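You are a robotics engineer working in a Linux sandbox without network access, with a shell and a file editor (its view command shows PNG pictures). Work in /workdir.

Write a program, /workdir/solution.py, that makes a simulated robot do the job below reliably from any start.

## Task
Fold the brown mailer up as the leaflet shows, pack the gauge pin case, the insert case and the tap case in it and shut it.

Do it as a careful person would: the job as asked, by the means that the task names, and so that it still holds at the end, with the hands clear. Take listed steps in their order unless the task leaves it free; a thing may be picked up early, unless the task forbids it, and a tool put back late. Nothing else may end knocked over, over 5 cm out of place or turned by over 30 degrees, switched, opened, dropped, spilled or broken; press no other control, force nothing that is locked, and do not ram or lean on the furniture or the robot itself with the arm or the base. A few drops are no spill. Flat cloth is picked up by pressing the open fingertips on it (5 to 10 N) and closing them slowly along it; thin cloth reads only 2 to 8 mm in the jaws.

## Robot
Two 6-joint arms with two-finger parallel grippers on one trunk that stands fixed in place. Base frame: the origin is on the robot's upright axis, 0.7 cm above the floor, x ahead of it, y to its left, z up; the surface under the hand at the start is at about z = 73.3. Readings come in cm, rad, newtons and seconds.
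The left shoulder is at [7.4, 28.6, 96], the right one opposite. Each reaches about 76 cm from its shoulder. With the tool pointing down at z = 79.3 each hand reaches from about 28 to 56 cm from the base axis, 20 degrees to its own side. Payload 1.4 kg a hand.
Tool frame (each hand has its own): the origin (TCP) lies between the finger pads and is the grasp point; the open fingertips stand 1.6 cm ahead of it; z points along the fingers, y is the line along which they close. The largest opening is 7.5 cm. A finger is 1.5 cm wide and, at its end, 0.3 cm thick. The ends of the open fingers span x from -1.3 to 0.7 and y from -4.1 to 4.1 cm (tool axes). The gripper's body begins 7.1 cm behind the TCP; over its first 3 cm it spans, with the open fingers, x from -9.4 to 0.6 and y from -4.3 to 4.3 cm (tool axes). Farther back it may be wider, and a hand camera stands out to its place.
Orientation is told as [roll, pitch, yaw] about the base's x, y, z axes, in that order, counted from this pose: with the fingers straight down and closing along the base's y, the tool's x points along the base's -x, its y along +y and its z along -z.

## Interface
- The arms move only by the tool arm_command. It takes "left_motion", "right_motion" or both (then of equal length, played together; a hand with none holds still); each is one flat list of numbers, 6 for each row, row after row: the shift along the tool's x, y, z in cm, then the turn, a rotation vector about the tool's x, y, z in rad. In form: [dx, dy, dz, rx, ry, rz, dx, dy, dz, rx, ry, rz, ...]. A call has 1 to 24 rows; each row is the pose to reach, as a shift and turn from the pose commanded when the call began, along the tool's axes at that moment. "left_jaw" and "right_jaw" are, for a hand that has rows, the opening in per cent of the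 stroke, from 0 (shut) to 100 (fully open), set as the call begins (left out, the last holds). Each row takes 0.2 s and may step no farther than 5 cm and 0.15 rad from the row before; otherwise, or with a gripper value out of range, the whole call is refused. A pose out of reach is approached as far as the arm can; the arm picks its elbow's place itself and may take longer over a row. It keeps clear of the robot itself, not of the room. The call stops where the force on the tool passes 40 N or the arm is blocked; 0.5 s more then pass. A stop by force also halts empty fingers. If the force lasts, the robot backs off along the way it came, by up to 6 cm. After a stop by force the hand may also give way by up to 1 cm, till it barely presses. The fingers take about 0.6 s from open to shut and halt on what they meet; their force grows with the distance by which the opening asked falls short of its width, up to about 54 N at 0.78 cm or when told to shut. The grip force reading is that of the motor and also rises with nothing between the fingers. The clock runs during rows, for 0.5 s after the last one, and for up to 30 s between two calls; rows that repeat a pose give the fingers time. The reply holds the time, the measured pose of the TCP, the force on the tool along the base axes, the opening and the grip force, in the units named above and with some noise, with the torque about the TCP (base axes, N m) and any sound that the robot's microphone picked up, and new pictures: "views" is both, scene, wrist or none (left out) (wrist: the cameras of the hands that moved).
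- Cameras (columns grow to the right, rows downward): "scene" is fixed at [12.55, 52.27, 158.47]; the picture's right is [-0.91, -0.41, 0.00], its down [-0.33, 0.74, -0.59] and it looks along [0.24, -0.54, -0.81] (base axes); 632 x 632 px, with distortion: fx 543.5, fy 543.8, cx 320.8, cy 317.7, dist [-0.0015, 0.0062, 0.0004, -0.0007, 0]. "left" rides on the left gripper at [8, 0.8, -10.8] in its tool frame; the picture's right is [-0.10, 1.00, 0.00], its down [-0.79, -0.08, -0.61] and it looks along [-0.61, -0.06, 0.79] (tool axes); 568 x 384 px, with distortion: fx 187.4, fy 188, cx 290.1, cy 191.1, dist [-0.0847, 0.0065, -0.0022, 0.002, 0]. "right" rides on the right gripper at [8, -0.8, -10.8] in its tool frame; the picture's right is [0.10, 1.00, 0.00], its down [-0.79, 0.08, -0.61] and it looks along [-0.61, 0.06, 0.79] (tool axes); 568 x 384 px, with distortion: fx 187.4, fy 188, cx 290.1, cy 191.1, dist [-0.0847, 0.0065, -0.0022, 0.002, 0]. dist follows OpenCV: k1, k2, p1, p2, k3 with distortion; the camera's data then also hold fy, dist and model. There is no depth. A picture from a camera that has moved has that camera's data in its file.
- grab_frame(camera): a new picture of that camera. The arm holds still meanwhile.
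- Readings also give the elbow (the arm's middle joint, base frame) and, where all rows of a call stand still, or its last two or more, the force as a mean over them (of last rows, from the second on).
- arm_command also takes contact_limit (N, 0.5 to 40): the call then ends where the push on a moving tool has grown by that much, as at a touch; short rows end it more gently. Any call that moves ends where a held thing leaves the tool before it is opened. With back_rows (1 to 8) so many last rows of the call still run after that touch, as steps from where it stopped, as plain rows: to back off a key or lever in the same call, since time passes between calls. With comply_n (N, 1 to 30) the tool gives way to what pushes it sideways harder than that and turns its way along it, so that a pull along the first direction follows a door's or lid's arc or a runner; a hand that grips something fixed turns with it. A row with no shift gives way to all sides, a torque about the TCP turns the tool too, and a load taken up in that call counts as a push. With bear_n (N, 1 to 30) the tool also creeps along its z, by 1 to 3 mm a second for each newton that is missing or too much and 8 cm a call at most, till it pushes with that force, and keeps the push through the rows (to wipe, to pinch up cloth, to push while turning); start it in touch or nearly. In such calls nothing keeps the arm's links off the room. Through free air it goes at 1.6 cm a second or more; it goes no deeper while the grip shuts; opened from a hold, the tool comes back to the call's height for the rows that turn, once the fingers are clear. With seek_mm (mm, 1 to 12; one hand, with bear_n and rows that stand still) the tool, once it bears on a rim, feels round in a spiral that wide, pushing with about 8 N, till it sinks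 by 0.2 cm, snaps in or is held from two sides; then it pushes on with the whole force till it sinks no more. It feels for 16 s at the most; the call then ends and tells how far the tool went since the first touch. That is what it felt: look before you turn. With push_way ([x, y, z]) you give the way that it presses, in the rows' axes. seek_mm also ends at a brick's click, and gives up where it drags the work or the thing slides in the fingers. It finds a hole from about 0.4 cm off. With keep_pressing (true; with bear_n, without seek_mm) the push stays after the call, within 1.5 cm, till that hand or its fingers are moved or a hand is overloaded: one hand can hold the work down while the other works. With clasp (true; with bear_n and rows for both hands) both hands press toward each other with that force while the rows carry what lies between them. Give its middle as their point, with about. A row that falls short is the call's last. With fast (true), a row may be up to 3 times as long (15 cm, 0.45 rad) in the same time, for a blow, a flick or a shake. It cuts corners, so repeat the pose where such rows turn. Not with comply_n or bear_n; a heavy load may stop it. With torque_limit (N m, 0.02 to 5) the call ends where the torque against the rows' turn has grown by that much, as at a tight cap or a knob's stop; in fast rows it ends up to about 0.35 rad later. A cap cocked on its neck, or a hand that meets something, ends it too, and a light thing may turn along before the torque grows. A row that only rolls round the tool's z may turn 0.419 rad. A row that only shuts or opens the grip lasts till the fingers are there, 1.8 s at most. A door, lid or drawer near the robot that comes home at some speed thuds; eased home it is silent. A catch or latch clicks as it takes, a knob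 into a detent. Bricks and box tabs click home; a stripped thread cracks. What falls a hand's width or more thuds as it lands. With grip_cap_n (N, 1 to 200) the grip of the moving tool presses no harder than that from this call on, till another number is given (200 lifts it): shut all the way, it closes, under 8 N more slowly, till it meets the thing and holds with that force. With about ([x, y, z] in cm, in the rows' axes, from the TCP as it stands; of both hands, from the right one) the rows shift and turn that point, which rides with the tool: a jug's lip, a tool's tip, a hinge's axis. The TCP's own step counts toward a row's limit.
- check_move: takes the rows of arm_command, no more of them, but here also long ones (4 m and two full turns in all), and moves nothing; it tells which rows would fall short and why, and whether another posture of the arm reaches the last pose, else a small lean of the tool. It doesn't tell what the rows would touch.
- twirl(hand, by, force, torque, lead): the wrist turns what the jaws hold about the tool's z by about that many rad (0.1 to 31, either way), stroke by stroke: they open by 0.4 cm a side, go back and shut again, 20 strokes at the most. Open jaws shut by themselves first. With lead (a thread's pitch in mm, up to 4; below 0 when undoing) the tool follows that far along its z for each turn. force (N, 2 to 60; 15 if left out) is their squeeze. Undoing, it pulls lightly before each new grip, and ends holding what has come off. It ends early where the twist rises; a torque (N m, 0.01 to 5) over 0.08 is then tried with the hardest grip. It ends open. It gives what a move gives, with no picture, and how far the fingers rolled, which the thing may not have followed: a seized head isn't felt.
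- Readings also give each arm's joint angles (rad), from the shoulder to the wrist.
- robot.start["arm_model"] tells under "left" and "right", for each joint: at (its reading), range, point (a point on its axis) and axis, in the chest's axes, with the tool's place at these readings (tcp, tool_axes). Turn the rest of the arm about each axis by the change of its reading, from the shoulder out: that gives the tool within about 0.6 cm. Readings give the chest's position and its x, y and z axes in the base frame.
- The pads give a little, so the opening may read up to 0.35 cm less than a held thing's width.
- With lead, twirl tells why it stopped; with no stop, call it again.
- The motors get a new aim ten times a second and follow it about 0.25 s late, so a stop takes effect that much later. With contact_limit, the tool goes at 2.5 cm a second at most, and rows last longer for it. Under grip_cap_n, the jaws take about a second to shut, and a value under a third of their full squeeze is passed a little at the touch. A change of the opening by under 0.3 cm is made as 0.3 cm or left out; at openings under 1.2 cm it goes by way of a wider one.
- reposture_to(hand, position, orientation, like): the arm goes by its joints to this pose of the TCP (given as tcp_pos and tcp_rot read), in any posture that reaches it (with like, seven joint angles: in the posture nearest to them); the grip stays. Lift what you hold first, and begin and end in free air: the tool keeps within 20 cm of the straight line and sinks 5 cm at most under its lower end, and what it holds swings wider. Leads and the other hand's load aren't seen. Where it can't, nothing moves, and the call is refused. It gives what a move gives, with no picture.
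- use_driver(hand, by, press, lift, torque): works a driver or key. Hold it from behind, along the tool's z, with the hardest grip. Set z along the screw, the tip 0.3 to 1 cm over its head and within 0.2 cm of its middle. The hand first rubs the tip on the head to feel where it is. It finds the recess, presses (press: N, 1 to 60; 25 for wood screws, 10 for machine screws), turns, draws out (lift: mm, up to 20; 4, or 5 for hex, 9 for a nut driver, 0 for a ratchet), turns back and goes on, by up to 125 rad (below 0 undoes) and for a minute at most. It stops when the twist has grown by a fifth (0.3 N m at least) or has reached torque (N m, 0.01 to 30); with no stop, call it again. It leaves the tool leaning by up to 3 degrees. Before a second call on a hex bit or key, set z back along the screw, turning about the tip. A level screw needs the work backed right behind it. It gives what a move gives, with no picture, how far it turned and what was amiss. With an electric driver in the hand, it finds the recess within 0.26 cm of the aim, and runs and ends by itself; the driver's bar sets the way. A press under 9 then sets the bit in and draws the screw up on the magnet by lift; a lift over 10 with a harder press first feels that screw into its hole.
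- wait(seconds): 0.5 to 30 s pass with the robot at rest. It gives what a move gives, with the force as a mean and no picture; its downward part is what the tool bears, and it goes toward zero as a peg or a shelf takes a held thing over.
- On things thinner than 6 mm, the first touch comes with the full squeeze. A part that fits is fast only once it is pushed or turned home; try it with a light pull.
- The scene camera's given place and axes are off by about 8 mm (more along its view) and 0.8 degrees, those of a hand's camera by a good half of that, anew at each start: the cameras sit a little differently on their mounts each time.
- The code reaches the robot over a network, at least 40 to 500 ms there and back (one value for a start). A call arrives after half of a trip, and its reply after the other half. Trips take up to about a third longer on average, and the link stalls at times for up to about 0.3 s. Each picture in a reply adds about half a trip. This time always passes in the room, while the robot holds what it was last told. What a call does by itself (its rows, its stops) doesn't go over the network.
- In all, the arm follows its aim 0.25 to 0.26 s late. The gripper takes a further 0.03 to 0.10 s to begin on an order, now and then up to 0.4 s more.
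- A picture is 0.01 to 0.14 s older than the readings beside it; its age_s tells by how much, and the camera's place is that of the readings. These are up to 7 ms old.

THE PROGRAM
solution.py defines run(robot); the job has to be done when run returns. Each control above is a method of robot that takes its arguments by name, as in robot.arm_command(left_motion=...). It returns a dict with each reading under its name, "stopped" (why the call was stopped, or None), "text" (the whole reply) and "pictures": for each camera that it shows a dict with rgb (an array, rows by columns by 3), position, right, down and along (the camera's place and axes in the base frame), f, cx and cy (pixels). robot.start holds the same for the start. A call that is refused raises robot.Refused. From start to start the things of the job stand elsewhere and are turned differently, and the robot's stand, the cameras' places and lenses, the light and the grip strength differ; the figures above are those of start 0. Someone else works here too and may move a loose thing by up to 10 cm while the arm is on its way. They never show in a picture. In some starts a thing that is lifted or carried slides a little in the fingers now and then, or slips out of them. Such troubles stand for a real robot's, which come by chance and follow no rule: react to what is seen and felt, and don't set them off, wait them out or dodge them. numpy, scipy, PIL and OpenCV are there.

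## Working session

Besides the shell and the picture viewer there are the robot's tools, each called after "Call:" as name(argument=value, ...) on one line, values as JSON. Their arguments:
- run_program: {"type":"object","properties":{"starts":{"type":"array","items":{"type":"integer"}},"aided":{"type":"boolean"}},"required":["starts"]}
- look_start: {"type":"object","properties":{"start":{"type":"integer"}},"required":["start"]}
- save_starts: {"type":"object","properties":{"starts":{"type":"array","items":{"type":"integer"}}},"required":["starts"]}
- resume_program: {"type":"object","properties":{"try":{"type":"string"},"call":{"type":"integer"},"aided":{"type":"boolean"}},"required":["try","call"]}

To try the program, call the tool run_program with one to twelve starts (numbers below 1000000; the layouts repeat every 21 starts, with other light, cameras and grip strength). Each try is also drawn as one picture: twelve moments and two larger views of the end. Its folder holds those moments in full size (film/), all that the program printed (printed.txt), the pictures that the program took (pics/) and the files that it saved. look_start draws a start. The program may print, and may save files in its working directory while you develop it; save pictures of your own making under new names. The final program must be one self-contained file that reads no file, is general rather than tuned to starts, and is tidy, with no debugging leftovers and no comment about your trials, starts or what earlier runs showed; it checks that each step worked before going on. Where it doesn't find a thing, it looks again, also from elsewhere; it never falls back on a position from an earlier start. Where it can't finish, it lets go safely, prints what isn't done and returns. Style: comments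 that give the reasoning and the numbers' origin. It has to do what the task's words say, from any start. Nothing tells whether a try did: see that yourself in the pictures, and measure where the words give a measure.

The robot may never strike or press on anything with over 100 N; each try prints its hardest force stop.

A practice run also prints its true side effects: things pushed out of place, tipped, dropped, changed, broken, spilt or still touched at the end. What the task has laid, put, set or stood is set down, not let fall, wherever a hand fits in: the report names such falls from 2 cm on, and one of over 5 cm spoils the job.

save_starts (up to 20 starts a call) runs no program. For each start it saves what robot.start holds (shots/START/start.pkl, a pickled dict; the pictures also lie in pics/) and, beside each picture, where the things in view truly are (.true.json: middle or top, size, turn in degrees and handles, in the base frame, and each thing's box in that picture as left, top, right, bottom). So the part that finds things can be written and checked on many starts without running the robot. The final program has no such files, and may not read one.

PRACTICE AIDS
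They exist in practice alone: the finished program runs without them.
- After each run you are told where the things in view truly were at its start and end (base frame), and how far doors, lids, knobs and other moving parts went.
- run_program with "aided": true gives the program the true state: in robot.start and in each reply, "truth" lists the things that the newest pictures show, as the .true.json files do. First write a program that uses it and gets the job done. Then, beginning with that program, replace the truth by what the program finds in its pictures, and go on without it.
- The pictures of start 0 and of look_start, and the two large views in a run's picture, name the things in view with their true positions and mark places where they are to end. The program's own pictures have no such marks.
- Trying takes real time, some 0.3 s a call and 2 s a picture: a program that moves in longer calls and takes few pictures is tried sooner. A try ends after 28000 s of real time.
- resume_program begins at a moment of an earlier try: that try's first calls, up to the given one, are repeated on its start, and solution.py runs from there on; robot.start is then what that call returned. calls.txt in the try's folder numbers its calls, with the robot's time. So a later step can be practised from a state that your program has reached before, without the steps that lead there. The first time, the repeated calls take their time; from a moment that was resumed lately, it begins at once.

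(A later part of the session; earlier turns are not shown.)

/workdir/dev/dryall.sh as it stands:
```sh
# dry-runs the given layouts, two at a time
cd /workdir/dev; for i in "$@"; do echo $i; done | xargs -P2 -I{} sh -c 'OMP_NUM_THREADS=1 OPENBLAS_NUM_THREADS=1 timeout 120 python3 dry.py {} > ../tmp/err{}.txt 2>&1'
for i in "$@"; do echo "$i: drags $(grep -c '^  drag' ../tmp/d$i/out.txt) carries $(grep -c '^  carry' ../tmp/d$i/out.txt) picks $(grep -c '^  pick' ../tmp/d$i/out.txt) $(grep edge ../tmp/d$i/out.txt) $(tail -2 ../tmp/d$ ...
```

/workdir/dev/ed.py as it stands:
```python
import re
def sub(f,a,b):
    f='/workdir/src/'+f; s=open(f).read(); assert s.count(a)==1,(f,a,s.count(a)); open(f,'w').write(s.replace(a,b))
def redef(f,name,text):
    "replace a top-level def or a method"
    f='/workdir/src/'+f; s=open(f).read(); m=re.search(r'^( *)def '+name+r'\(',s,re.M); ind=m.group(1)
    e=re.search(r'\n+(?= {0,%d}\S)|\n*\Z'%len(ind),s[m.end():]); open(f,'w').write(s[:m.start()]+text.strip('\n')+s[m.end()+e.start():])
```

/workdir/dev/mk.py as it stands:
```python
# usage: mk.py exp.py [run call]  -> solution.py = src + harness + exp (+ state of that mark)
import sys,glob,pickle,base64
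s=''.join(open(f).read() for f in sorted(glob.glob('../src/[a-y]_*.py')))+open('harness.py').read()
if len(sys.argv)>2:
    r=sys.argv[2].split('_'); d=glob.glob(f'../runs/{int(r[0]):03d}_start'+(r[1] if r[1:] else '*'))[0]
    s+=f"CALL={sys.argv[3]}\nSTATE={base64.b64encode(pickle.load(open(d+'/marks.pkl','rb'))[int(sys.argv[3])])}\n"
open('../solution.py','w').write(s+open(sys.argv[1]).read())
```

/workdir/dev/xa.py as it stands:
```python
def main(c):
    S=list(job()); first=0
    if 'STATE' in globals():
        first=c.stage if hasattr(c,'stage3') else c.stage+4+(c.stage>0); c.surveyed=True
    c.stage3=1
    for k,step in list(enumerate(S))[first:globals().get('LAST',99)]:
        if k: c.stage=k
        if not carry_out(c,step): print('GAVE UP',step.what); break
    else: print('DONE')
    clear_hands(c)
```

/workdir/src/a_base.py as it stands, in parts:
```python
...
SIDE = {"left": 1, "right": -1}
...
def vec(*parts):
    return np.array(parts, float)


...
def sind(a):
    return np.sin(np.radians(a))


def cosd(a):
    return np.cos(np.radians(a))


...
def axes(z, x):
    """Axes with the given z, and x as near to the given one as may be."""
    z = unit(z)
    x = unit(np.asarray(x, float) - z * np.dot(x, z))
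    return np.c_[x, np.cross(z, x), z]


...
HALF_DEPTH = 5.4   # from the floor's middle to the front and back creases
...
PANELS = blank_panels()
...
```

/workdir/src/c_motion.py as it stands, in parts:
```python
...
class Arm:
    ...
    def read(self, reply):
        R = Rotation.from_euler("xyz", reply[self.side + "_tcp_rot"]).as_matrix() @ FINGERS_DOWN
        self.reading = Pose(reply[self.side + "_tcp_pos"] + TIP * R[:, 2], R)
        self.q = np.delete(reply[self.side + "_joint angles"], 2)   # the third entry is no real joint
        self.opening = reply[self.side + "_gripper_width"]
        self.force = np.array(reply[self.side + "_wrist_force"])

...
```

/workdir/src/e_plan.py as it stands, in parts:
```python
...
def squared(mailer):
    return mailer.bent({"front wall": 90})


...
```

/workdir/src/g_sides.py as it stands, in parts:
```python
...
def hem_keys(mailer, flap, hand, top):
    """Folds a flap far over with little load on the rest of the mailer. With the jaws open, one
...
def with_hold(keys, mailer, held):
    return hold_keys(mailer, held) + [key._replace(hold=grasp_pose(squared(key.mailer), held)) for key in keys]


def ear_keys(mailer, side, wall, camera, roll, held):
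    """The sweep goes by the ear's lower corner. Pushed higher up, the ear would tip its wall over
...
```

```bash
cd /workdir && cat src/e_plan.py
```

```text
# ------------------------------------------------------------------ planning

# A stroke of work is a list of keys: a hand's pose and opening, the mailer's shape by then, and
# the other hand's pose while it holds the mailer. A way to do a stroke names the working hand,
# and makes the keys for a given mailer.
Key = namedtuple("Key", "pose opening mailer hold", defaults=(None,))
Way = namedtuple("Way", "side make")

PLACES = np.array(list(itertools.product(np.arange(30, 55, 2.0), np.arange(-24, 25, 4.0),
                                         np.radians(np.arange(-210, 31, 10)))))


def ways(make, sides=SIDE, **choices):
    return [Way(side, partial(make, **dict(zip(choices, values))))
            for values in itertools.product(*choices.values()) for side in sides]


def sided_ways(make, side, **choices):
    return ways(partial(make, side=side), [side], **choices)


def stacked(keys):
    return np.array([key.pose.p for key in keys]), np.array([key.pose.R for key in keys])


def ease(cell, side, p, R):
    """How freely an arm passes through poses (..., K): its least room at the joints' limits
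    (0.1 rad counts 1) and at the chest (1 is 2 cm). A low fingertip must be over the bench."""
    q, room = joints_for(side, p, R)
    over_bench = np.where(p[..., 2] < cell.bench.z + 0.6, cell.bench.inward(p) - 4, 9)
    result = np.minimum(10 * room, over_bench).min(-1) - 9.0 * (abs(np.diff(q[..., 5])) > 2).any(-1)
    result, some = np.array(result), result > 0
    result[some] = np.minimum(result[some], chest_gap(arm_beads(side, q[some], 0)).min(-1) - 1)
    return result


def swept(side, keys):
    """The arm's beads at each key."""
    postures = joints_for(side, *stacked(keys))[0] if keys else []
    return [arm_beads(side, q, key.opening) for q, key in zip(postures, keys)]


def margin(cell, side, keys, first=FINGER_BEADS):
    """A stroke's least room to spare, from the bead `first` on. 1 is just enough, 3 plenty."""
    result = min(ease(cell, side, *stacked(keys)), 3)
    if result > 0:
        for spheres, key in zip(swept(side, keys), keys):
            # The beads stand out a little beyond the hand, and card may be brushed.
            result = min(result, 0.5 + 2 * cell.bench_gap(spheres[first:]), 1.7 + 2 * card_gap(spheres[first:], key.mailer),
                         gap_between(spheres, cell.obstacles["leaflet"]) - 1)
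    return result


def holding(keys):
    """The same stroke as the holding hand sees it."""
    return [Key(key.hold, 0.3, key.mailer) for key in keys if key.hold]


def working(keys):
    return [key for key in keys if key.pose]


def joint_margin(cell, side, keys):
    """The margin of both hands, between them, and between the mailer and the leaflet."""
    result, both = margin(cell, side, working(keys)), [key for key in working(keys) if key.hold]
    if both and result > 0:
        gaps = map(gap_between, swept(side, both), swept(OTHER[side], holding(both)))
        result = min(result, margin(cell, OTHER[side], holding(keys)), min(gaps) - ARM_GAP - 0.5)
    if result > 0:
        gaps = [card_gap(cell.obstacles["leaflet"], key.mailer) for key in keys]
        result = min(result, 1.5 + min(gaps) - min(gaps[0], 0.5))
    return result


def ranked(cell, options, mailer):
    """(margin, way) for the ways that will do, the best first."""
    rated = [(joint_margin(cell, way.side, way.make(mailer)), way) for way in options]
    return sorted((pair for pair in rated if pair[0] >= 1), key=lambda pair: -min(pair[0], 2.5))


def will_do(cell, options, mailer):
    return any(joint_margin(cell, way.side, way.make(mailer)) > 1.3 for way in options)


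def carried_to(mailer, places, points):
    """Where points that ride with the mailer come to lie for each of its places."""
    spin = turn((places[:, 2:] - mailer.place[2]) * UP)
    return (points - mailer.p * [1, 1, 0]) @ spin.transpose(0, 2, 1) + places[:, None] * [1, 1, 0], spin


def ease_at(cell, side, keys, places):
    if not keys:
        return 9
    p, R = stacked(keys)
    p, spin = carried_to(cell.mailer, places, p)
    return ease(cell, side, p, spin[:, None] @ R)


def outline_beads(mailer, places):
    points = carried_to(mailer, places, mailer.spread(EDGE_POINT[::6], EDGE_PANEL[::6]))[0]
    return np.concatenate([points, 0.5 + 0 * points[..., :1]], -1)


def standing_room(cell, mailer, places):
    """How well the mailer stays on the bench and off the leaflet at each place; 1 is enough."""
    room = cell.bench.inward(carried_to(mailer, places, mailer.point([BLANK_MIDDLE / 2]))[0][:, 0]) - 7.5
    if mailer.angles["back wall"] > 70:
        corners = carried_to(mailer, places, mailer.point(PANELS["floor"].outline))[0]
        room = cell.bench.inward(corners).min(-1) - 1.5
    return np.minimum(room, [gap_between(spheres, cell.obstacles["leaflet"][::6]) + 0.3
                             for spheres in outline_beads(mailer, places)])


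def arrange(cell, *strokes):
    """The best way to do the first stroke, with no case in its path. If there is none, the mailer
    is moved, to a place that suits the other strokes as well if that can be."""
    for attempt in range(16):
        mailer = cell.mailer
        here = ranked(cell, strokes[0], mailer)
        if here:
            way = here[cell.failures // 2 % len(here)][1]   # each way gets two tries
            side, keys = way.side, way.make(mailer)
            hands = [*swept(side, working(keys)), *swept(OTHER[side], holding(keys))]
            if make_room(cell, hands, [key.mailer for key in keys]):
                continue
            return way
        room = np.minimum(standing_room(cell, mailer, PLACES) + 1, 3)
        for options in strokes:
            some, best = room > 1, 0
            for way in options:
                keys = way.make(mailer)
                best = np.maximum(best, np.minimum(ease_at(cell, way.side, working(keys), PLACES[some]),
                                                   ease_at(cell, OTHER[way.side], holding(keys), PLACES[some])))
            room[some] = np.minimum(room[some], best)
        cost = norm((PLACES - mailer.place)[:, :2]) / 12 + abs(wrap(PLACES[:, 2] - mailer.place[2])) - 1.5 * room
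        order = [k for k in np.argsort(cost) if room[k] > 1.2]
        goal = next((PLACES[k] for k in order[:30] + order[30::5]
                     if all(will_do(cell, options, mailer.put(PLACES[k])) for options in strokes)), None)
        if goal is not None:
            (carry if mailer.angles["front wall"] > 70 else drag)(cell, goal)
        elif len(strokes) > 1:
            strokes = strokes[:-1]
        else:
            break
    raise Trouble("the mailer cannot be brought within reach")


def watching(cell, side, target, swing):
    """A pose high up, with the arm swung so many degrees inward, whose camera faces the target."""
    out = vec(cosd(swing), -SIDE[side] * sind(swing), 0)
    tip = SHOULDER * [1, SIDE[side], 0] + 32 * out + (cell.bench.z + 23) * UP
    sight = unit((target - tip) * [1, 1, 0])
    return Pose(tip, axes(0.25 * out + 0.25 * sight - UP, -sight - 0.7 * out))


def stand_by(cell, side, keys=(), target=None):
    """Takes an idle hand out of the way of the other hand's keys, to where it can watch."""
    others = np.vstack([cell.beads(OTHER[side]), *swept(OTHER[side], keys)])
    for swing in range(20, -70, -15):
        pose = watching(cell, side, cell.mailer.p if target is None else target, swing)
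        spheres = swept(side, [Key(pose, STROKE, None)])[0]
        if min([gap_between(spheres, others) - ARM_GAP - 2, cell.work_gap(spheres, cell.mailer)]
               + [cell.work_gap(spheres, key.mailer) for key in keys]) > 3:
            break
    if apart(pose, cell.pose(side))[0] > 2:
        cell.travel(side, pose)


def approach(cell, way, flap=None):
    """Brings a hand to its first key, and corrects it by what the cameras see from there, where they
    also tell a flap's angle best. Returns the keys for the mailer as it now lies."""
    before, keys = cell.mailer, way.make(cell.mailer)
    cell.travel(way.side, keys[0].pose, None if len(cell.arms[way.side].load) else keys[0].opening)
    look(cell, *[anywhere(flap, before.angles[flap] - 27, before.angles[flap] + 18)] if flap else [])
    if flap:
        keys = way.make(before.bent({flap: cell.mailer.angles[flap]}))
    fresh = way.make(cell.mailer)
    if apart(fresh[0].pose, keys[0].pose)[0] > 1.5:
        raise Trouble("the mailer is not where it was")
    cell.move({way.side: [fresh[0].pose]})
    cell.settle(way.side)
    return fresh


def follow(cell, side, keys, speed=4.0, **options):
    if not cell.move({side: [key.pose for key in keys]}, speed, **options):
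        raise Trouble(f"the {side} hand was stopped")


def withdraw(cell, side, far=3.0, opening=None):
    """Takes the load off a hand and draws it back along its fingers."""
    goal = cell.arms[side].goal
    if opening is not None:
        cell.move({side: [shifted(goal, 0)]}, 8)
        cell.grip(side, opening)
        cell.arms[side].anchor = None
    cell.move({side: [shifted(goal, 0), shifted(goal, -far * goal.R[:, 2])]}, 8)


def let_go(cell, side):
    withdraw(cell, side, 4, 2.6)


# Where the jaws pinch a long wall or its ear: how far along, and how steeply the fingers come in.
Grasp = namedtuple("Grasp", "panel along slant camera")


def grasp_pose(mailer, grasp, back=0.0, press=0.0, balance=0.0):
    """The hand on a wall. It presses the floor onto the bench `balance` in from that wall's crease."""
    s = 1 if "back" in grasp.panel else -1
    fingers = vec(-grasp.camera * cosd(grasp.slant), -s * sind(grasp.slant), 0)
    pose = mailer.pose(vec(grasp.along, s * (HALF_DEPTH + 3.4), 0) - back * fingers, fingers, (grasp.camera, 0, 0),
                       panel=grasp.panel)
    answer = mailer.point((np.clip(grasp.along, -9, 9), s * (HALF_DEPTH - balance), 0))
    return Pose(pose.p, pose.R, -press * UP, np.cross(answer - pose.p, -press * UP))


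def pinch(cell, side):
    if cell.grip(side, 0, grip_cap_n=200) < 0.12:   # card reads 0.26
        let_go(cell, side)
        raise Trouble(f"the {side} hand has missed the card")


def riding(pose, panel, before, after):
    """A pose that keeps its place on a panel while the mailer changes."""
    origin, M = before.frames[panel]
    return after.pose((pose.p - origin) @ M, pose.R[:, 2] @ M, pose.R[:, 0] @ M, panel=panel)


def squared(mailer):
    return mailer.bent({"front wall": 90})


def hold_keys(mailer, grasp):
    """The first keys of a two-handed stroke: the holder comes down on the front wall and sets it upright."""
    return [Key(None, 0, shape, grasp_pose(shape, grasp, back))
            for shape, back in ((mailer, 4), (mailer, 0), (squared(mailer), 0))]


def take_hold(cell, way):
    """The other hand pinches the front wall. Returns the way that is left for the working hand."""
    holder = OTHER[way.side]
    stand_by(cell, way.side, holding(way.make(cell.mailer)))
    keys = approach(cell, Way(holder, lambda mailer: [key._replace(opening=2.6) for key in holding(way.make(mailer))]))
    follow(cell, holder, keys[1:2])
    pinch(cell, holder)
    cell.arms[holder].anchor = keys[2].pose
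    follow(cell, holder, keys[2:3])
    cell.settle(holder, within=0.2)
    cell.tracker.assume({"front wall": 90}, 1.5)
    look(cell, shift=1.5)
    return Way(way.side, lambda mailer: working(way.make(mailer)))


# ------------------------------------------------------------------ moving the mailer

DRAG_PRESS = 8.0        # clearly more than the joints' friction
BENCH_FRICTION = 0.5
DRAG_SPOTS = [vec(x, y, HALF_CARD) for x, y in ((-19, 0), (19, 0), (-12.5, 0), (12.5, 0), (0, 0), (-6, -8), (6, -8),
                                                (-6, 8), (6, 8), (-6, 17), (6, 17), (0, 24))]


def upright(side, tip, push=(0, 0, 0)):
    """The hand pointing down with its camera toward its shoulder; far out it leans to reach."""
    out = (tip - SHOULDER * [1, SIDE[side], 1]) * [1, 1, 0]
    lean = np.clip((norm(out) - 36) * 1.5, 0, 50)
    return Pose(tip, axes(sind(lean) * unit(out) - cosd(lean) * UP, -out), vec(*push))


def drag_keys(side, mailer, places, spot):
    tips = carried_to(mailer, places, mailer.point([spot]))[0][:, 0]
    pushes = DRAG_PRESS * (BENCH_FRICTION * unit(np.gradient(tips, axis=0)) - UP)
    poses = [upright(side, tips[0] + 2 * UP), upright(side, tips[0]), upright(side, tips[0], -DRAG_PRESS * UP)]
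    poses += [upright(side, tip, push) for tip, push in zip(tips, pushes)]
    poses += [upright(side, tips[-1], -DRAG_PRESS * UP), upright(side, tips[-1]), upright(side, tips[-1] + 3 * UP)]
    return [Key(pose, 0, mailer.put(place)) for pose, place in zip(poses, [places[0]] * 3 + [*places] + [places[-1]] * 3)]


def legs_toward(cell, goal):
    """Rows of places that lead toward a goal and keep the mailer on the bench, the longest first."""
    mailer = cell.mailer
    start, end = mailer.point(BLANK_MIDDLE), mailer.put(goal).point(BLANK_MIDDLE)
    swing = wrap(goal[2] - mailer.place[2])
    least = min(standing_room(cell, mailer, mailer.place[None])[0] - 0.3, 0)
    detours = sorted(itertools.product((-8, -4, 0, 4, 8), (-12, -6, 0, 6, 12), [0]), key=norm)
    for limit, detour in [(2.4, detours[0]), *itertools.product((1.3, 0.9, 0.5, 0.0), detours)]:
        shares = np.linspace(0, 1, 6)[:, None]
        yaws = mailer.place[2] + np.clip(swing, -limit, limit) * shares
        places = start + (end + detour - start) * shares - turn(yaws * UP) @ BLANK_MIDDLE
        places[:, 2:] = yaws
        if standing_room(cell, mailer, places).min() >= least and norm((places[-1] - places[0]) * [1, 1, 15]) > 0.5:
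            yield places


def plan_drag(cell, goal):
    """The longest drag toward a place that two fingertips can make: its places, and both hands' keys."""
    mailer = cell.mailer
    spots = [spot for spot in DRAG_SPOTS if mailer.distance(mailer.point(spot)).min() < 0.1]
    for places in legs_toward(cell, goal):
        strokes = {side: [drag_keys(side, mailer, places, spot) for spot in spots] for side in SIDE}
        strokes = [[(keys, swept(side, keys)) for keys in strokes[side] if margin(cell, side, keys, TIP_BEADS) > 1]
                   for side in SIDE]
        pairs = [(norm(left[1].pose.p - right[1].pose.p), left, right)
                 for (left, own), (right, other) in itertools.product(*strokes)
                 if min(map(gap_between, own, other)) > ARM_GAP + 2]
        span, left, right = max(pairs, key=lambda pair: pair[0], default=(0, 0, 0))
        if span > 17:   # wide enough to turn the blank with little force
            return places, {"left": left, "right": right}
    raise Trouble("the blank cannot be dragged from where it lies")


def drag(cell, goal):
    places, strokes = plan_drag(cell, goal)
    if make_room(cell, [], [*map(cell.mailer.put, places)]):
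        return
    print('  drag',cell.mailer.place*[1,1,57.3],places[-1]*[1,1,57.3],'goal',goal*[1,1,57.3])
    for side in sorted(SIDE, key=lambda side: -gap_between(swept(side, strokes[side])[0], cell.beads(OTHER[side]))):
        cell.travel(side, strokes[side][0].pose, 0)
    look(cell)
    if norm((cell.mailer.place - places[0]) * [1, 1, 0]) + 20 * abs(wrap(cell.mailer.place - places[0])[2]) < 1.5:
        cell.move({side: [key.pose for key in keys] for side, keys in strokes.items()}, 7)
        cell.tracker.expect(cell.mailer.put(places[-1]), 2)
        look(cell, shift=4)
        tell(cell,f'dragged {cell.match:.2f}')


def carry_keys(mailer, places, along, slant, camera):
    grasp = Grasp("front wall", along, slant, camera)
    shapes = [mailer, mailer, *map(mailer.put, places[1:]), mailer.put(places[-1])]
    return [Key(grasp_pose(shape, grasp, back), 2.6, shape) for shape, back in zip(shapes, [4] + [0] * len(places) + [4])]


def carry(cell, goal):
    """Once the front wall stands, one hand slides the mailer by it."""
    for places in legs_toward(cell, goal):
        options = ways(partial(carry_keys, places=places), slant=(75, 60, 90), along=(-4, 4), camera=(-1, 1))
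        for _, way in ranked(cell, options, cell.mailer)[:1]:
            if make_room(cell, swept(way.side, way.make(cell.mailer)), [*map(cell.mailer.put, places)]):
                return
            print('  carry',way.side,{k:v for k,v in way.make.keywords.items() if k!='places'},places[-1]*[1,1,57.3],'goal',goal*[1,1,57.3])
            stand_by(cell, OTHER[way.side], way.make(cell.mailer))
            keys = approach(cell, way)
            follow(cell, way.side, keys[1:2])
            pinch(cell, way.side)
            # Slid fast, the mailer chatters, and the cases in it wander to where the wings have to go.
            follow(cell, way.side, keys[2:-1], 1.7 if cell.inside else 8); hand(cell,way.side,'carried')
            let_go(cell, way.side)
            cell.tracker.expect(keys[-1].mailer, 2)
            look(cell, shift=3)
            tell(cell,f'carried {cell.match:.2f}')
            return
    raise Trouble("the mailer cannot be carried from where it stands")
```

```bash
cd /workdir && cp -r src bak/src058 && cd dev && cat > /tmp/e1.py <<'EOF'
exec(open('ed.py').read())
redef('g_sides.py','ear_keys','''def ear_keys(mailer, side, wall, camera, roll, held):
    """The sweep goes by the ear's lower corner. Pushed higher up, the ear would tip its wall over
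    and jam on the side wall."""
    s, up, shape = SIDE[side], PANELS[wall + " wall"].outward, squared(mailer)
    # The fingers' heels have to clear the side wall and the bench, and the wrist the lid's wing.
    course = {"front": ((1.7, 1.25, 1.5, 3.1), (54, 53, 52, 44)), "back": ((2.2, 1.55, 1.5, 2.8), (56, 55, 52, 39))}[wall]
    dip = 3 * max(cosd(shape.angles[wall + " wall"]), 0)   # the sweep starts 3 behind a wall that may lean

    def hand(angle):
        height, slant = (np.interp(angle, (-30, 0, 50, 110), values) for values in course)
        height += np.interp(angle, (-30, 0), (dip, 0))
        return (vec(-9.5 * s, 0, 0) + (HALF_DEPTH + height) * up,
                axes((s * cosd(slant), 0, -sind(slant)), (0, -roll, camera)))

    return with_hold(hem_keys(shape, f"{side} {wall} ear", hand, 148), mailer, held)
''')
EOF
python3 /tmp/e1.py && python3 mk.py xa.py && timeout 550 sh dryall.sh 15 18 19 2>&1 | tail -20; cat ../src/h_cases.py
```

```text
15: drags 1 carries 7 picks 5   edge 27.5 -0.09 leaflet 77.0 DONE == MARK 545 end t 1055.1000000000001 cpu 31 
      2 shut the lid: the lid's flaps would not go in	TROUBLE 7 ['carry_out', 'shut_lid']
18: drags 1 carries 7 picks 4   edge 26.0 -0.06 leaflet 68.0 DONE == MARK 473 end t 897.9000000000001 cpu 39 
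19: drags 1 carries 15 picks 4   edge 34.0 0.12 leaflet 84.0 DONE == MARK 724 end t 1478.1999999999937 cpu 43 
      5 shut the lid: the lid's flaps would not go in	TROUBLE 7 ['carry_out', 'shut_lid']


# ------------------------------------------------------------------ the cases

CASE_GRIP = 20.0
CARRY_HEIGHT = 3.2   # just over the other cases, so that a slip is no long fall

# The gauge case lies across the right end, the other two side by side. Each is lowered at `entry`
# and slid to `middle`. The hand's top leans (degrees along x and y) away from the wall or the lid.
Slot = namedtuple("Slot", "middle entry lean yaws slants")
SLOTS = {"gauge pin case": Slot((5.3, 0.4), (4.3, 0.4), (-12, 0), (-90,), (33, 40)),
         "insert case": Slot((-2.2, 2.1), (-3.0, 1.3), (0, -13), (0, 180), (25, 38, 10)),
         "tap case": Slot((-2.2, -1.9), (-3.0, -1.8), (0, 4), (0, 180), (25, 38, 10))}


def case_key(mailer, name, case, slant, tilt=0.0, lift=0.0, room=0.0):
    """The jaws across a case, `room` wider than it, with the camera toward the case's +x."""
    width = CASES[name].size[1]
    R = turn(case.yaw * UP) @ turn([np.radians(tilt), 0, 0]) @ axes((-sind(slant), 0, -cosd(slant)), (1, 0, 0))
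    high = lift + 0.3 + 0.55 * sind(slant) + width / 2 * sind(abs(tilt))
    return Key(Pose(case.p + high * UP, R), width + room, mailer)


def case_margin(cell, side, name, keys):
    """As margin, but the fingers too must keep off the card and the other cases."""
    others = np.vstack([spheres for other, spheres in cell.obstacles.items() if other != name])
    return min(margin(cell, side, keys, 4), *(1.2 + gap_between(spheres, others) for spheres in swept(side, keys)))


def pick_keys(cell, name, slant, flip, tilt, room):
    case = Case(cell.cases[name].p, cell.cases[name].yaw + flip)
    return [case_key(cell.mailer, name, case, slant, tilt, lift, room) for lift in (7, 3.5, 0)]


def pick_ways(cell, name, slants):
    """The ways to pick a case up, the best first. Where it lies close to something, the jaws open less, and lean."""
    for tilts, rooms in (((0,), (2.6,)), ((0, 13, -13), (1.2, 0.7))):
        options = ways(partial(pick_keys, cell, name), slant=slants, flip=(0, np.pi), tilt=tilts, room=rooms)
        rated = [(case_margin(cell, way.side, name, way.make()), way) for way in options]
        if max(room for room, _ in rated) >= 1:
            return [way for room, way in sorted(rated, key=lambda pair: -min(pair[0], 2)) if room >= 1]
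    return []


def pick_up(cell, name, way):
    side, arm, keys = way.side, cell.arms[way.side], way.make()
    print('  pick',name,side,way.make.keywords)
    stand_by(cell, OTHER[side], keys)
    for attempt in range(3):
        cell.travel(side, keys[0].pose, keys[0].opening)
        before, boxed = cell.cases[name], name in cell.inside
        must_see(cell, cell.views() if boxed else cell.views(side), name)
        seen = cell.cases[name]
        cell.cases[name] = Case(seen.p, before.yaw + wrap(2 * (seen.yaw - before.yaw)) / 2)
        keys = way.make()
        if case_margin(cell, side, name, keys) < 0.5:
            raise Trouble(f"the {name} does not lie as it did")
        if norm(seen.p - before.p) < 2:
            break
    follow(cell, side, keys[:2], 6)
    cell.settle(side)
    follow(cell, side, keys[2:])
    width = cell.grip(side, 0, grip_cap_n=CASE_GRIP); hand(cell,side,f'gripped {cell.reply[side+"_grasp_force"]}')
    if not 1.1 < width < CASES[name].size[1] + 0.3:
        cell.move({side: [keys[2].pose] * 3 + [keys[0].pose]}, jaws={side: keys[0].opening})
        raise Trouble(f"the {side} hand has missed the {name}")
    spheres = cell.obstacles.pop(name)
    cell.inside.pop(name, None)
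    arm.load = np.c_[(spheres[:, :3] - keys[2].pose.p) @ keys[2].pose.R, spheres[:, 3]]
    arm.case = (name, way.make.keywords["slant"])
    follow(cell, side, keys[:1] if boxed else keys[1:2])


def seat_in_jaws(cell, side):
    """How far the held case sits toward the camera from where it should. That camera sees it nearly
    end on, so the width of its near end tells its distance."""
    (name, slant), (p, R), view = cell.arms[side].case, cell.pose(side)[:2], cell.views(side)[0]
    length, width, height = CASES[name].size
    grip = case_key(None, name, Case(np.zeros(3), 0), slant).pose
    paint = cv2.morphologyEx(np.uint8(sighting(cell, view, name, p[2]).paint > 0.5), cv2.MORPH_OPEN, np.ones((5, 5)))
    count, labels, stats, middles = cv2.connectedComponentsWithStats(paint)
    blobs = [k for k in range(1, count) if stats[k, cv2.CC_STAT_AREA] > 500 and norm(middles[k] - view.project(p)) < 50]
    if not blobs or cell.arms[side].opening < 1.1:
        raise Trouble(f"the {name} has slipped out")
    rays = view.rays(np.float32(np.argwhere(labels == blobs[0])[:, ::-1])) @ R
    distance = width / np.ptp(rays[:, 1] / norm(rays[:, ::2]))
    camera = grip.p + grip.R @ R.T @ (view.p - p)
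    return camera[0] - length / 2 - np.sqrt(max(distance ** 2 - (camera[2] - height) ** 2, 0))


def lay_down(cell, side, keys):
    """Follows the keys, opens the jaws where the keys do, and leaves by the rest."""
    held = [key for key in keys if key.opening == keys[0].opening]
    follow(cell, side, held, 3); hand(cell,side,'down')
    cell.grip(side, keys[-1].opening)
    name = cell.arms[side].case[0]
    cell.cases[name] = cell.cases[name]._replace(p=vec(*held[-1].pose.p[:2], cell.bench.z))
    cell.arms[side].load, cell.arms[side].case = np.zeros((0, 4)), None
    follow(cell, side, keys[len(held):])


def must_see(cell, views, name):
    if not find_case(cell, views, name):
        raise Trouble(f"the {name} is not to be seen")
    tellcase(cell,name)


def put_aside(cell, side, spare=lambda spheres: 9):
    """Lays a held case on the bench where it can be taken up for packing, with room to spare."""
    p, (name, slant) = cell.pose(side).p, cell.arms[side].case
    spots = [vec(x, SIDE[side] * y, cell.bench.z) for x in range(28, 58, 3) for y in range(37, 60, 4)]
    clear = cv2.erode(np.uint8(cell.free), np.ones((15, 15)))
    others = np.vstack(list(cell.obstacles.values()))
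    for spot in sorted(spots, key=lambda spot: norm(spot - p)):
        case = Case(spot, np.arctan2(SIDE[side] * SHOULDER[1] - spot[1], SHOULDER[0] - spot[0]))
        keys = [case_key(cell.mailer, name, case, slant, 0, lift, room) for lift, room in ((CARRY_HEIGHT, 0), (0, 0), (7, 2))]
        again = [case_key(cell.mailer, name, case, SLOTS[name].slants[0], 0, lift, 2.6) for lift in (7, 0)]
        spheres = case_beads(name, case)
        if (clear[tuple(np.int32(spot[:2] - PLAN[0, 0]))]
                and min(gap_between(spheres, others), card_gap(spheres, cell.mailer), spare(spheres) + 2) > 4
                and case_margin(cell, side, name, keys + again) > 1.5):
            cell.travel(side, keys[0].pose)
            lay_down(cell, side, keys)
            return must_see(cell, cell.views(side), name)
    raise Trouble(f"there is no room for the {name}")


def make_room(cell, hands, shapes):
    """Puts a case aside if it lies in the way of hands or of the mailer. True if one did."""
    def spare(spheres):
        return min([gap_between(spheres, hand) - 1.2 for hand in hands] + [card_gap(spheres, shape) - 2 for shape in shapes])

    for name in cell.cases:
        if name not in cell.inside and spare(cell.obstacles[name]) < 0:
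            for way in pick_ways(cell, name, (20, 35, 0, 42))[:1]:
                pick_up(cell, name, way)
                put_aside(cell, way.side, spare)
                return True
    return False


def fetch_keys(cell, name, side, veer, lean, camera):
    """A fingertip on top of a case that cannot be gripped draws it toward where the arm works best."""
    top = cell.cases[name].p + CASES[name].size[2] * UP
    out = unit((top - SHOULDER * [1, SIDE[side], 1]) * [1, 1, 0])
    R = axes(sind(lean) * out - cosd(lean) * UP, camera * np.cross(out, UP))
    way = turn(np.radians(veer) * UP) @ unit((vec(42, 38 * SIDE[side], 0) - top) * [1, 1, 0])
    pull = DRAG_PRESS * (BENCH_FRICTION * way - UP)
    steps = ((0, 6, 0 * UP), (0, 0, 0 * UP), (0, 0, -DRAG_PRESS * UP), (0, 0, pull), (11, 0, pull), (11, 0, 0 * UP), (11, 6, 0 * UP))
    return [Key(Pose(top + far * way + high * UP, R, push), 0, cell.mailer) for far, high, push in steps]


def fetch(cell, name):
    options = [way for side in SIDE for way in
               sided_ways(partial(fetch_keys, cell, name), side, veer=(0, 35, -35), lean=(0, 30, 45, 60), camera=(1, -1))]
    way = max(options, key=lambda way: min(case_margin(cell, way.side, name, way.make()), 2)); print('  fetch',name,way.make.keywords)
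    if case_margin(cell, way.side, name, way.make()) < 0.5:
        raise Trouble(f"the {name} is out of reach")
    stand_by(cell, OTHER[way.side], way.make())
    before = way.make()[0].pose
    cell.travel(way.side, before, 0)
    if find_case(cell, cell.views(way.side), name) and apart(way.make()[0].pose, before)[0] < 3:
        follow(cell, way.side, way.make(), 5)
        find_case(cell, cell.views(way.side), name); tellcase(cell,name)


def pack_keys(mailer, name, side, yaw, slant):
    """From beside the mailer over its side wall and down into the slot."""
    slot = SLOTS[name]
    tilt = np.dot(slot.lean, (sind(yaw), -cosd(yaw)))

    def key(spot, lift, room=0.0):
        case = Case(mailer.point((*spot, HALF_CARD)), mailer.place[2] + np.radians(yaw))
        return case_key(mailer, name, case, slant, tilt, lift, room)

    gate, over = (-18.5 * SIDE[side], -1.5), HEIGHT + 1
    return [key(gate, CARRY_HEIGHT), key(gate, over), key((slot.entry[0], -1.5), over), key(slot.entry, over),
            key(slot.entry, 3), key(slot.entry, 0.5), key(slot.middle, 0.3), key(slot.middle, 0),
            key(slot.middle, 1.6, 0.7), key(slot.entry, 4, 0.7), key(slot.entry, over, 0.7)]


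def is_packed(cell, name):
    """The case lies in its slot, clear of the others and of where the wings and the tuck flap go.
    Elsewhere in the mailer it stays only if it cannot be put right."""
    slot, case = SLOTS[name], cell.inside.get(name)
    if case is None:
        return False
    neat = (abs(case.p[:2] - slot.middle) < 1.2).all() and abs(np.sin(case.yaw - np.radians(slot.yaws[0]))) < 0.2
    return neat or cell.failures > ATTEMPTS / 2 or not pick_ways(cell, name, slot.slants)


def picks_for_packing(cell, name):
    """Where there are none, the case is first laid or drawn to a better place."""
    for attempt in range(5):
        picks = pick_ways(cell, name, SLOTS[name].slants)
        if picks:
            return picks
        steep = pick_ways(cell, name, (20, 0))
        if steep:
            pick_up(cell, name, steep[0])
            put_aside(cell, steep[0].side)
        else:
            fetch(cell, name)
    raise Trouble(f"the {name} cannot be gripped")


def pack(cell, name):
    pick_for = {way: pick for pick in picks_for_packing(cell, name) for way in sided_ways(
        partial(pack_keys, name=name, slant=pick.make.keywords["slant"]), pick.side, yaw=SLOTS[name].yaws)}
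    way = arrange(cell, list(pick_for)); print('  pack',way.make.keywords)
    side = way.side
    if case_margin(cell, side, name, pick_for[way].make()) < 1:
        raise Trouble(f"the way to the {name} is no longer free")
    pick_up(cell, name, pick_for[way])
    stand_by(cell, OTHER[side], way.make(cell.mailer))
    keys = approach(cell, way)
    slid = seat_in_jaws(cell, side); print('  slid',slid)
    if abs(slid) > 1.5:   # more than the slots allow for
        return put_aside(cell, side)
    follow(cell, side, keys[1:4], 7)
    cell.settle(side)
    lay_down(cell, side, keys[4:])
    stand_by(cell, side)
    must_see(cell, look(cell, shift=1), name)
```

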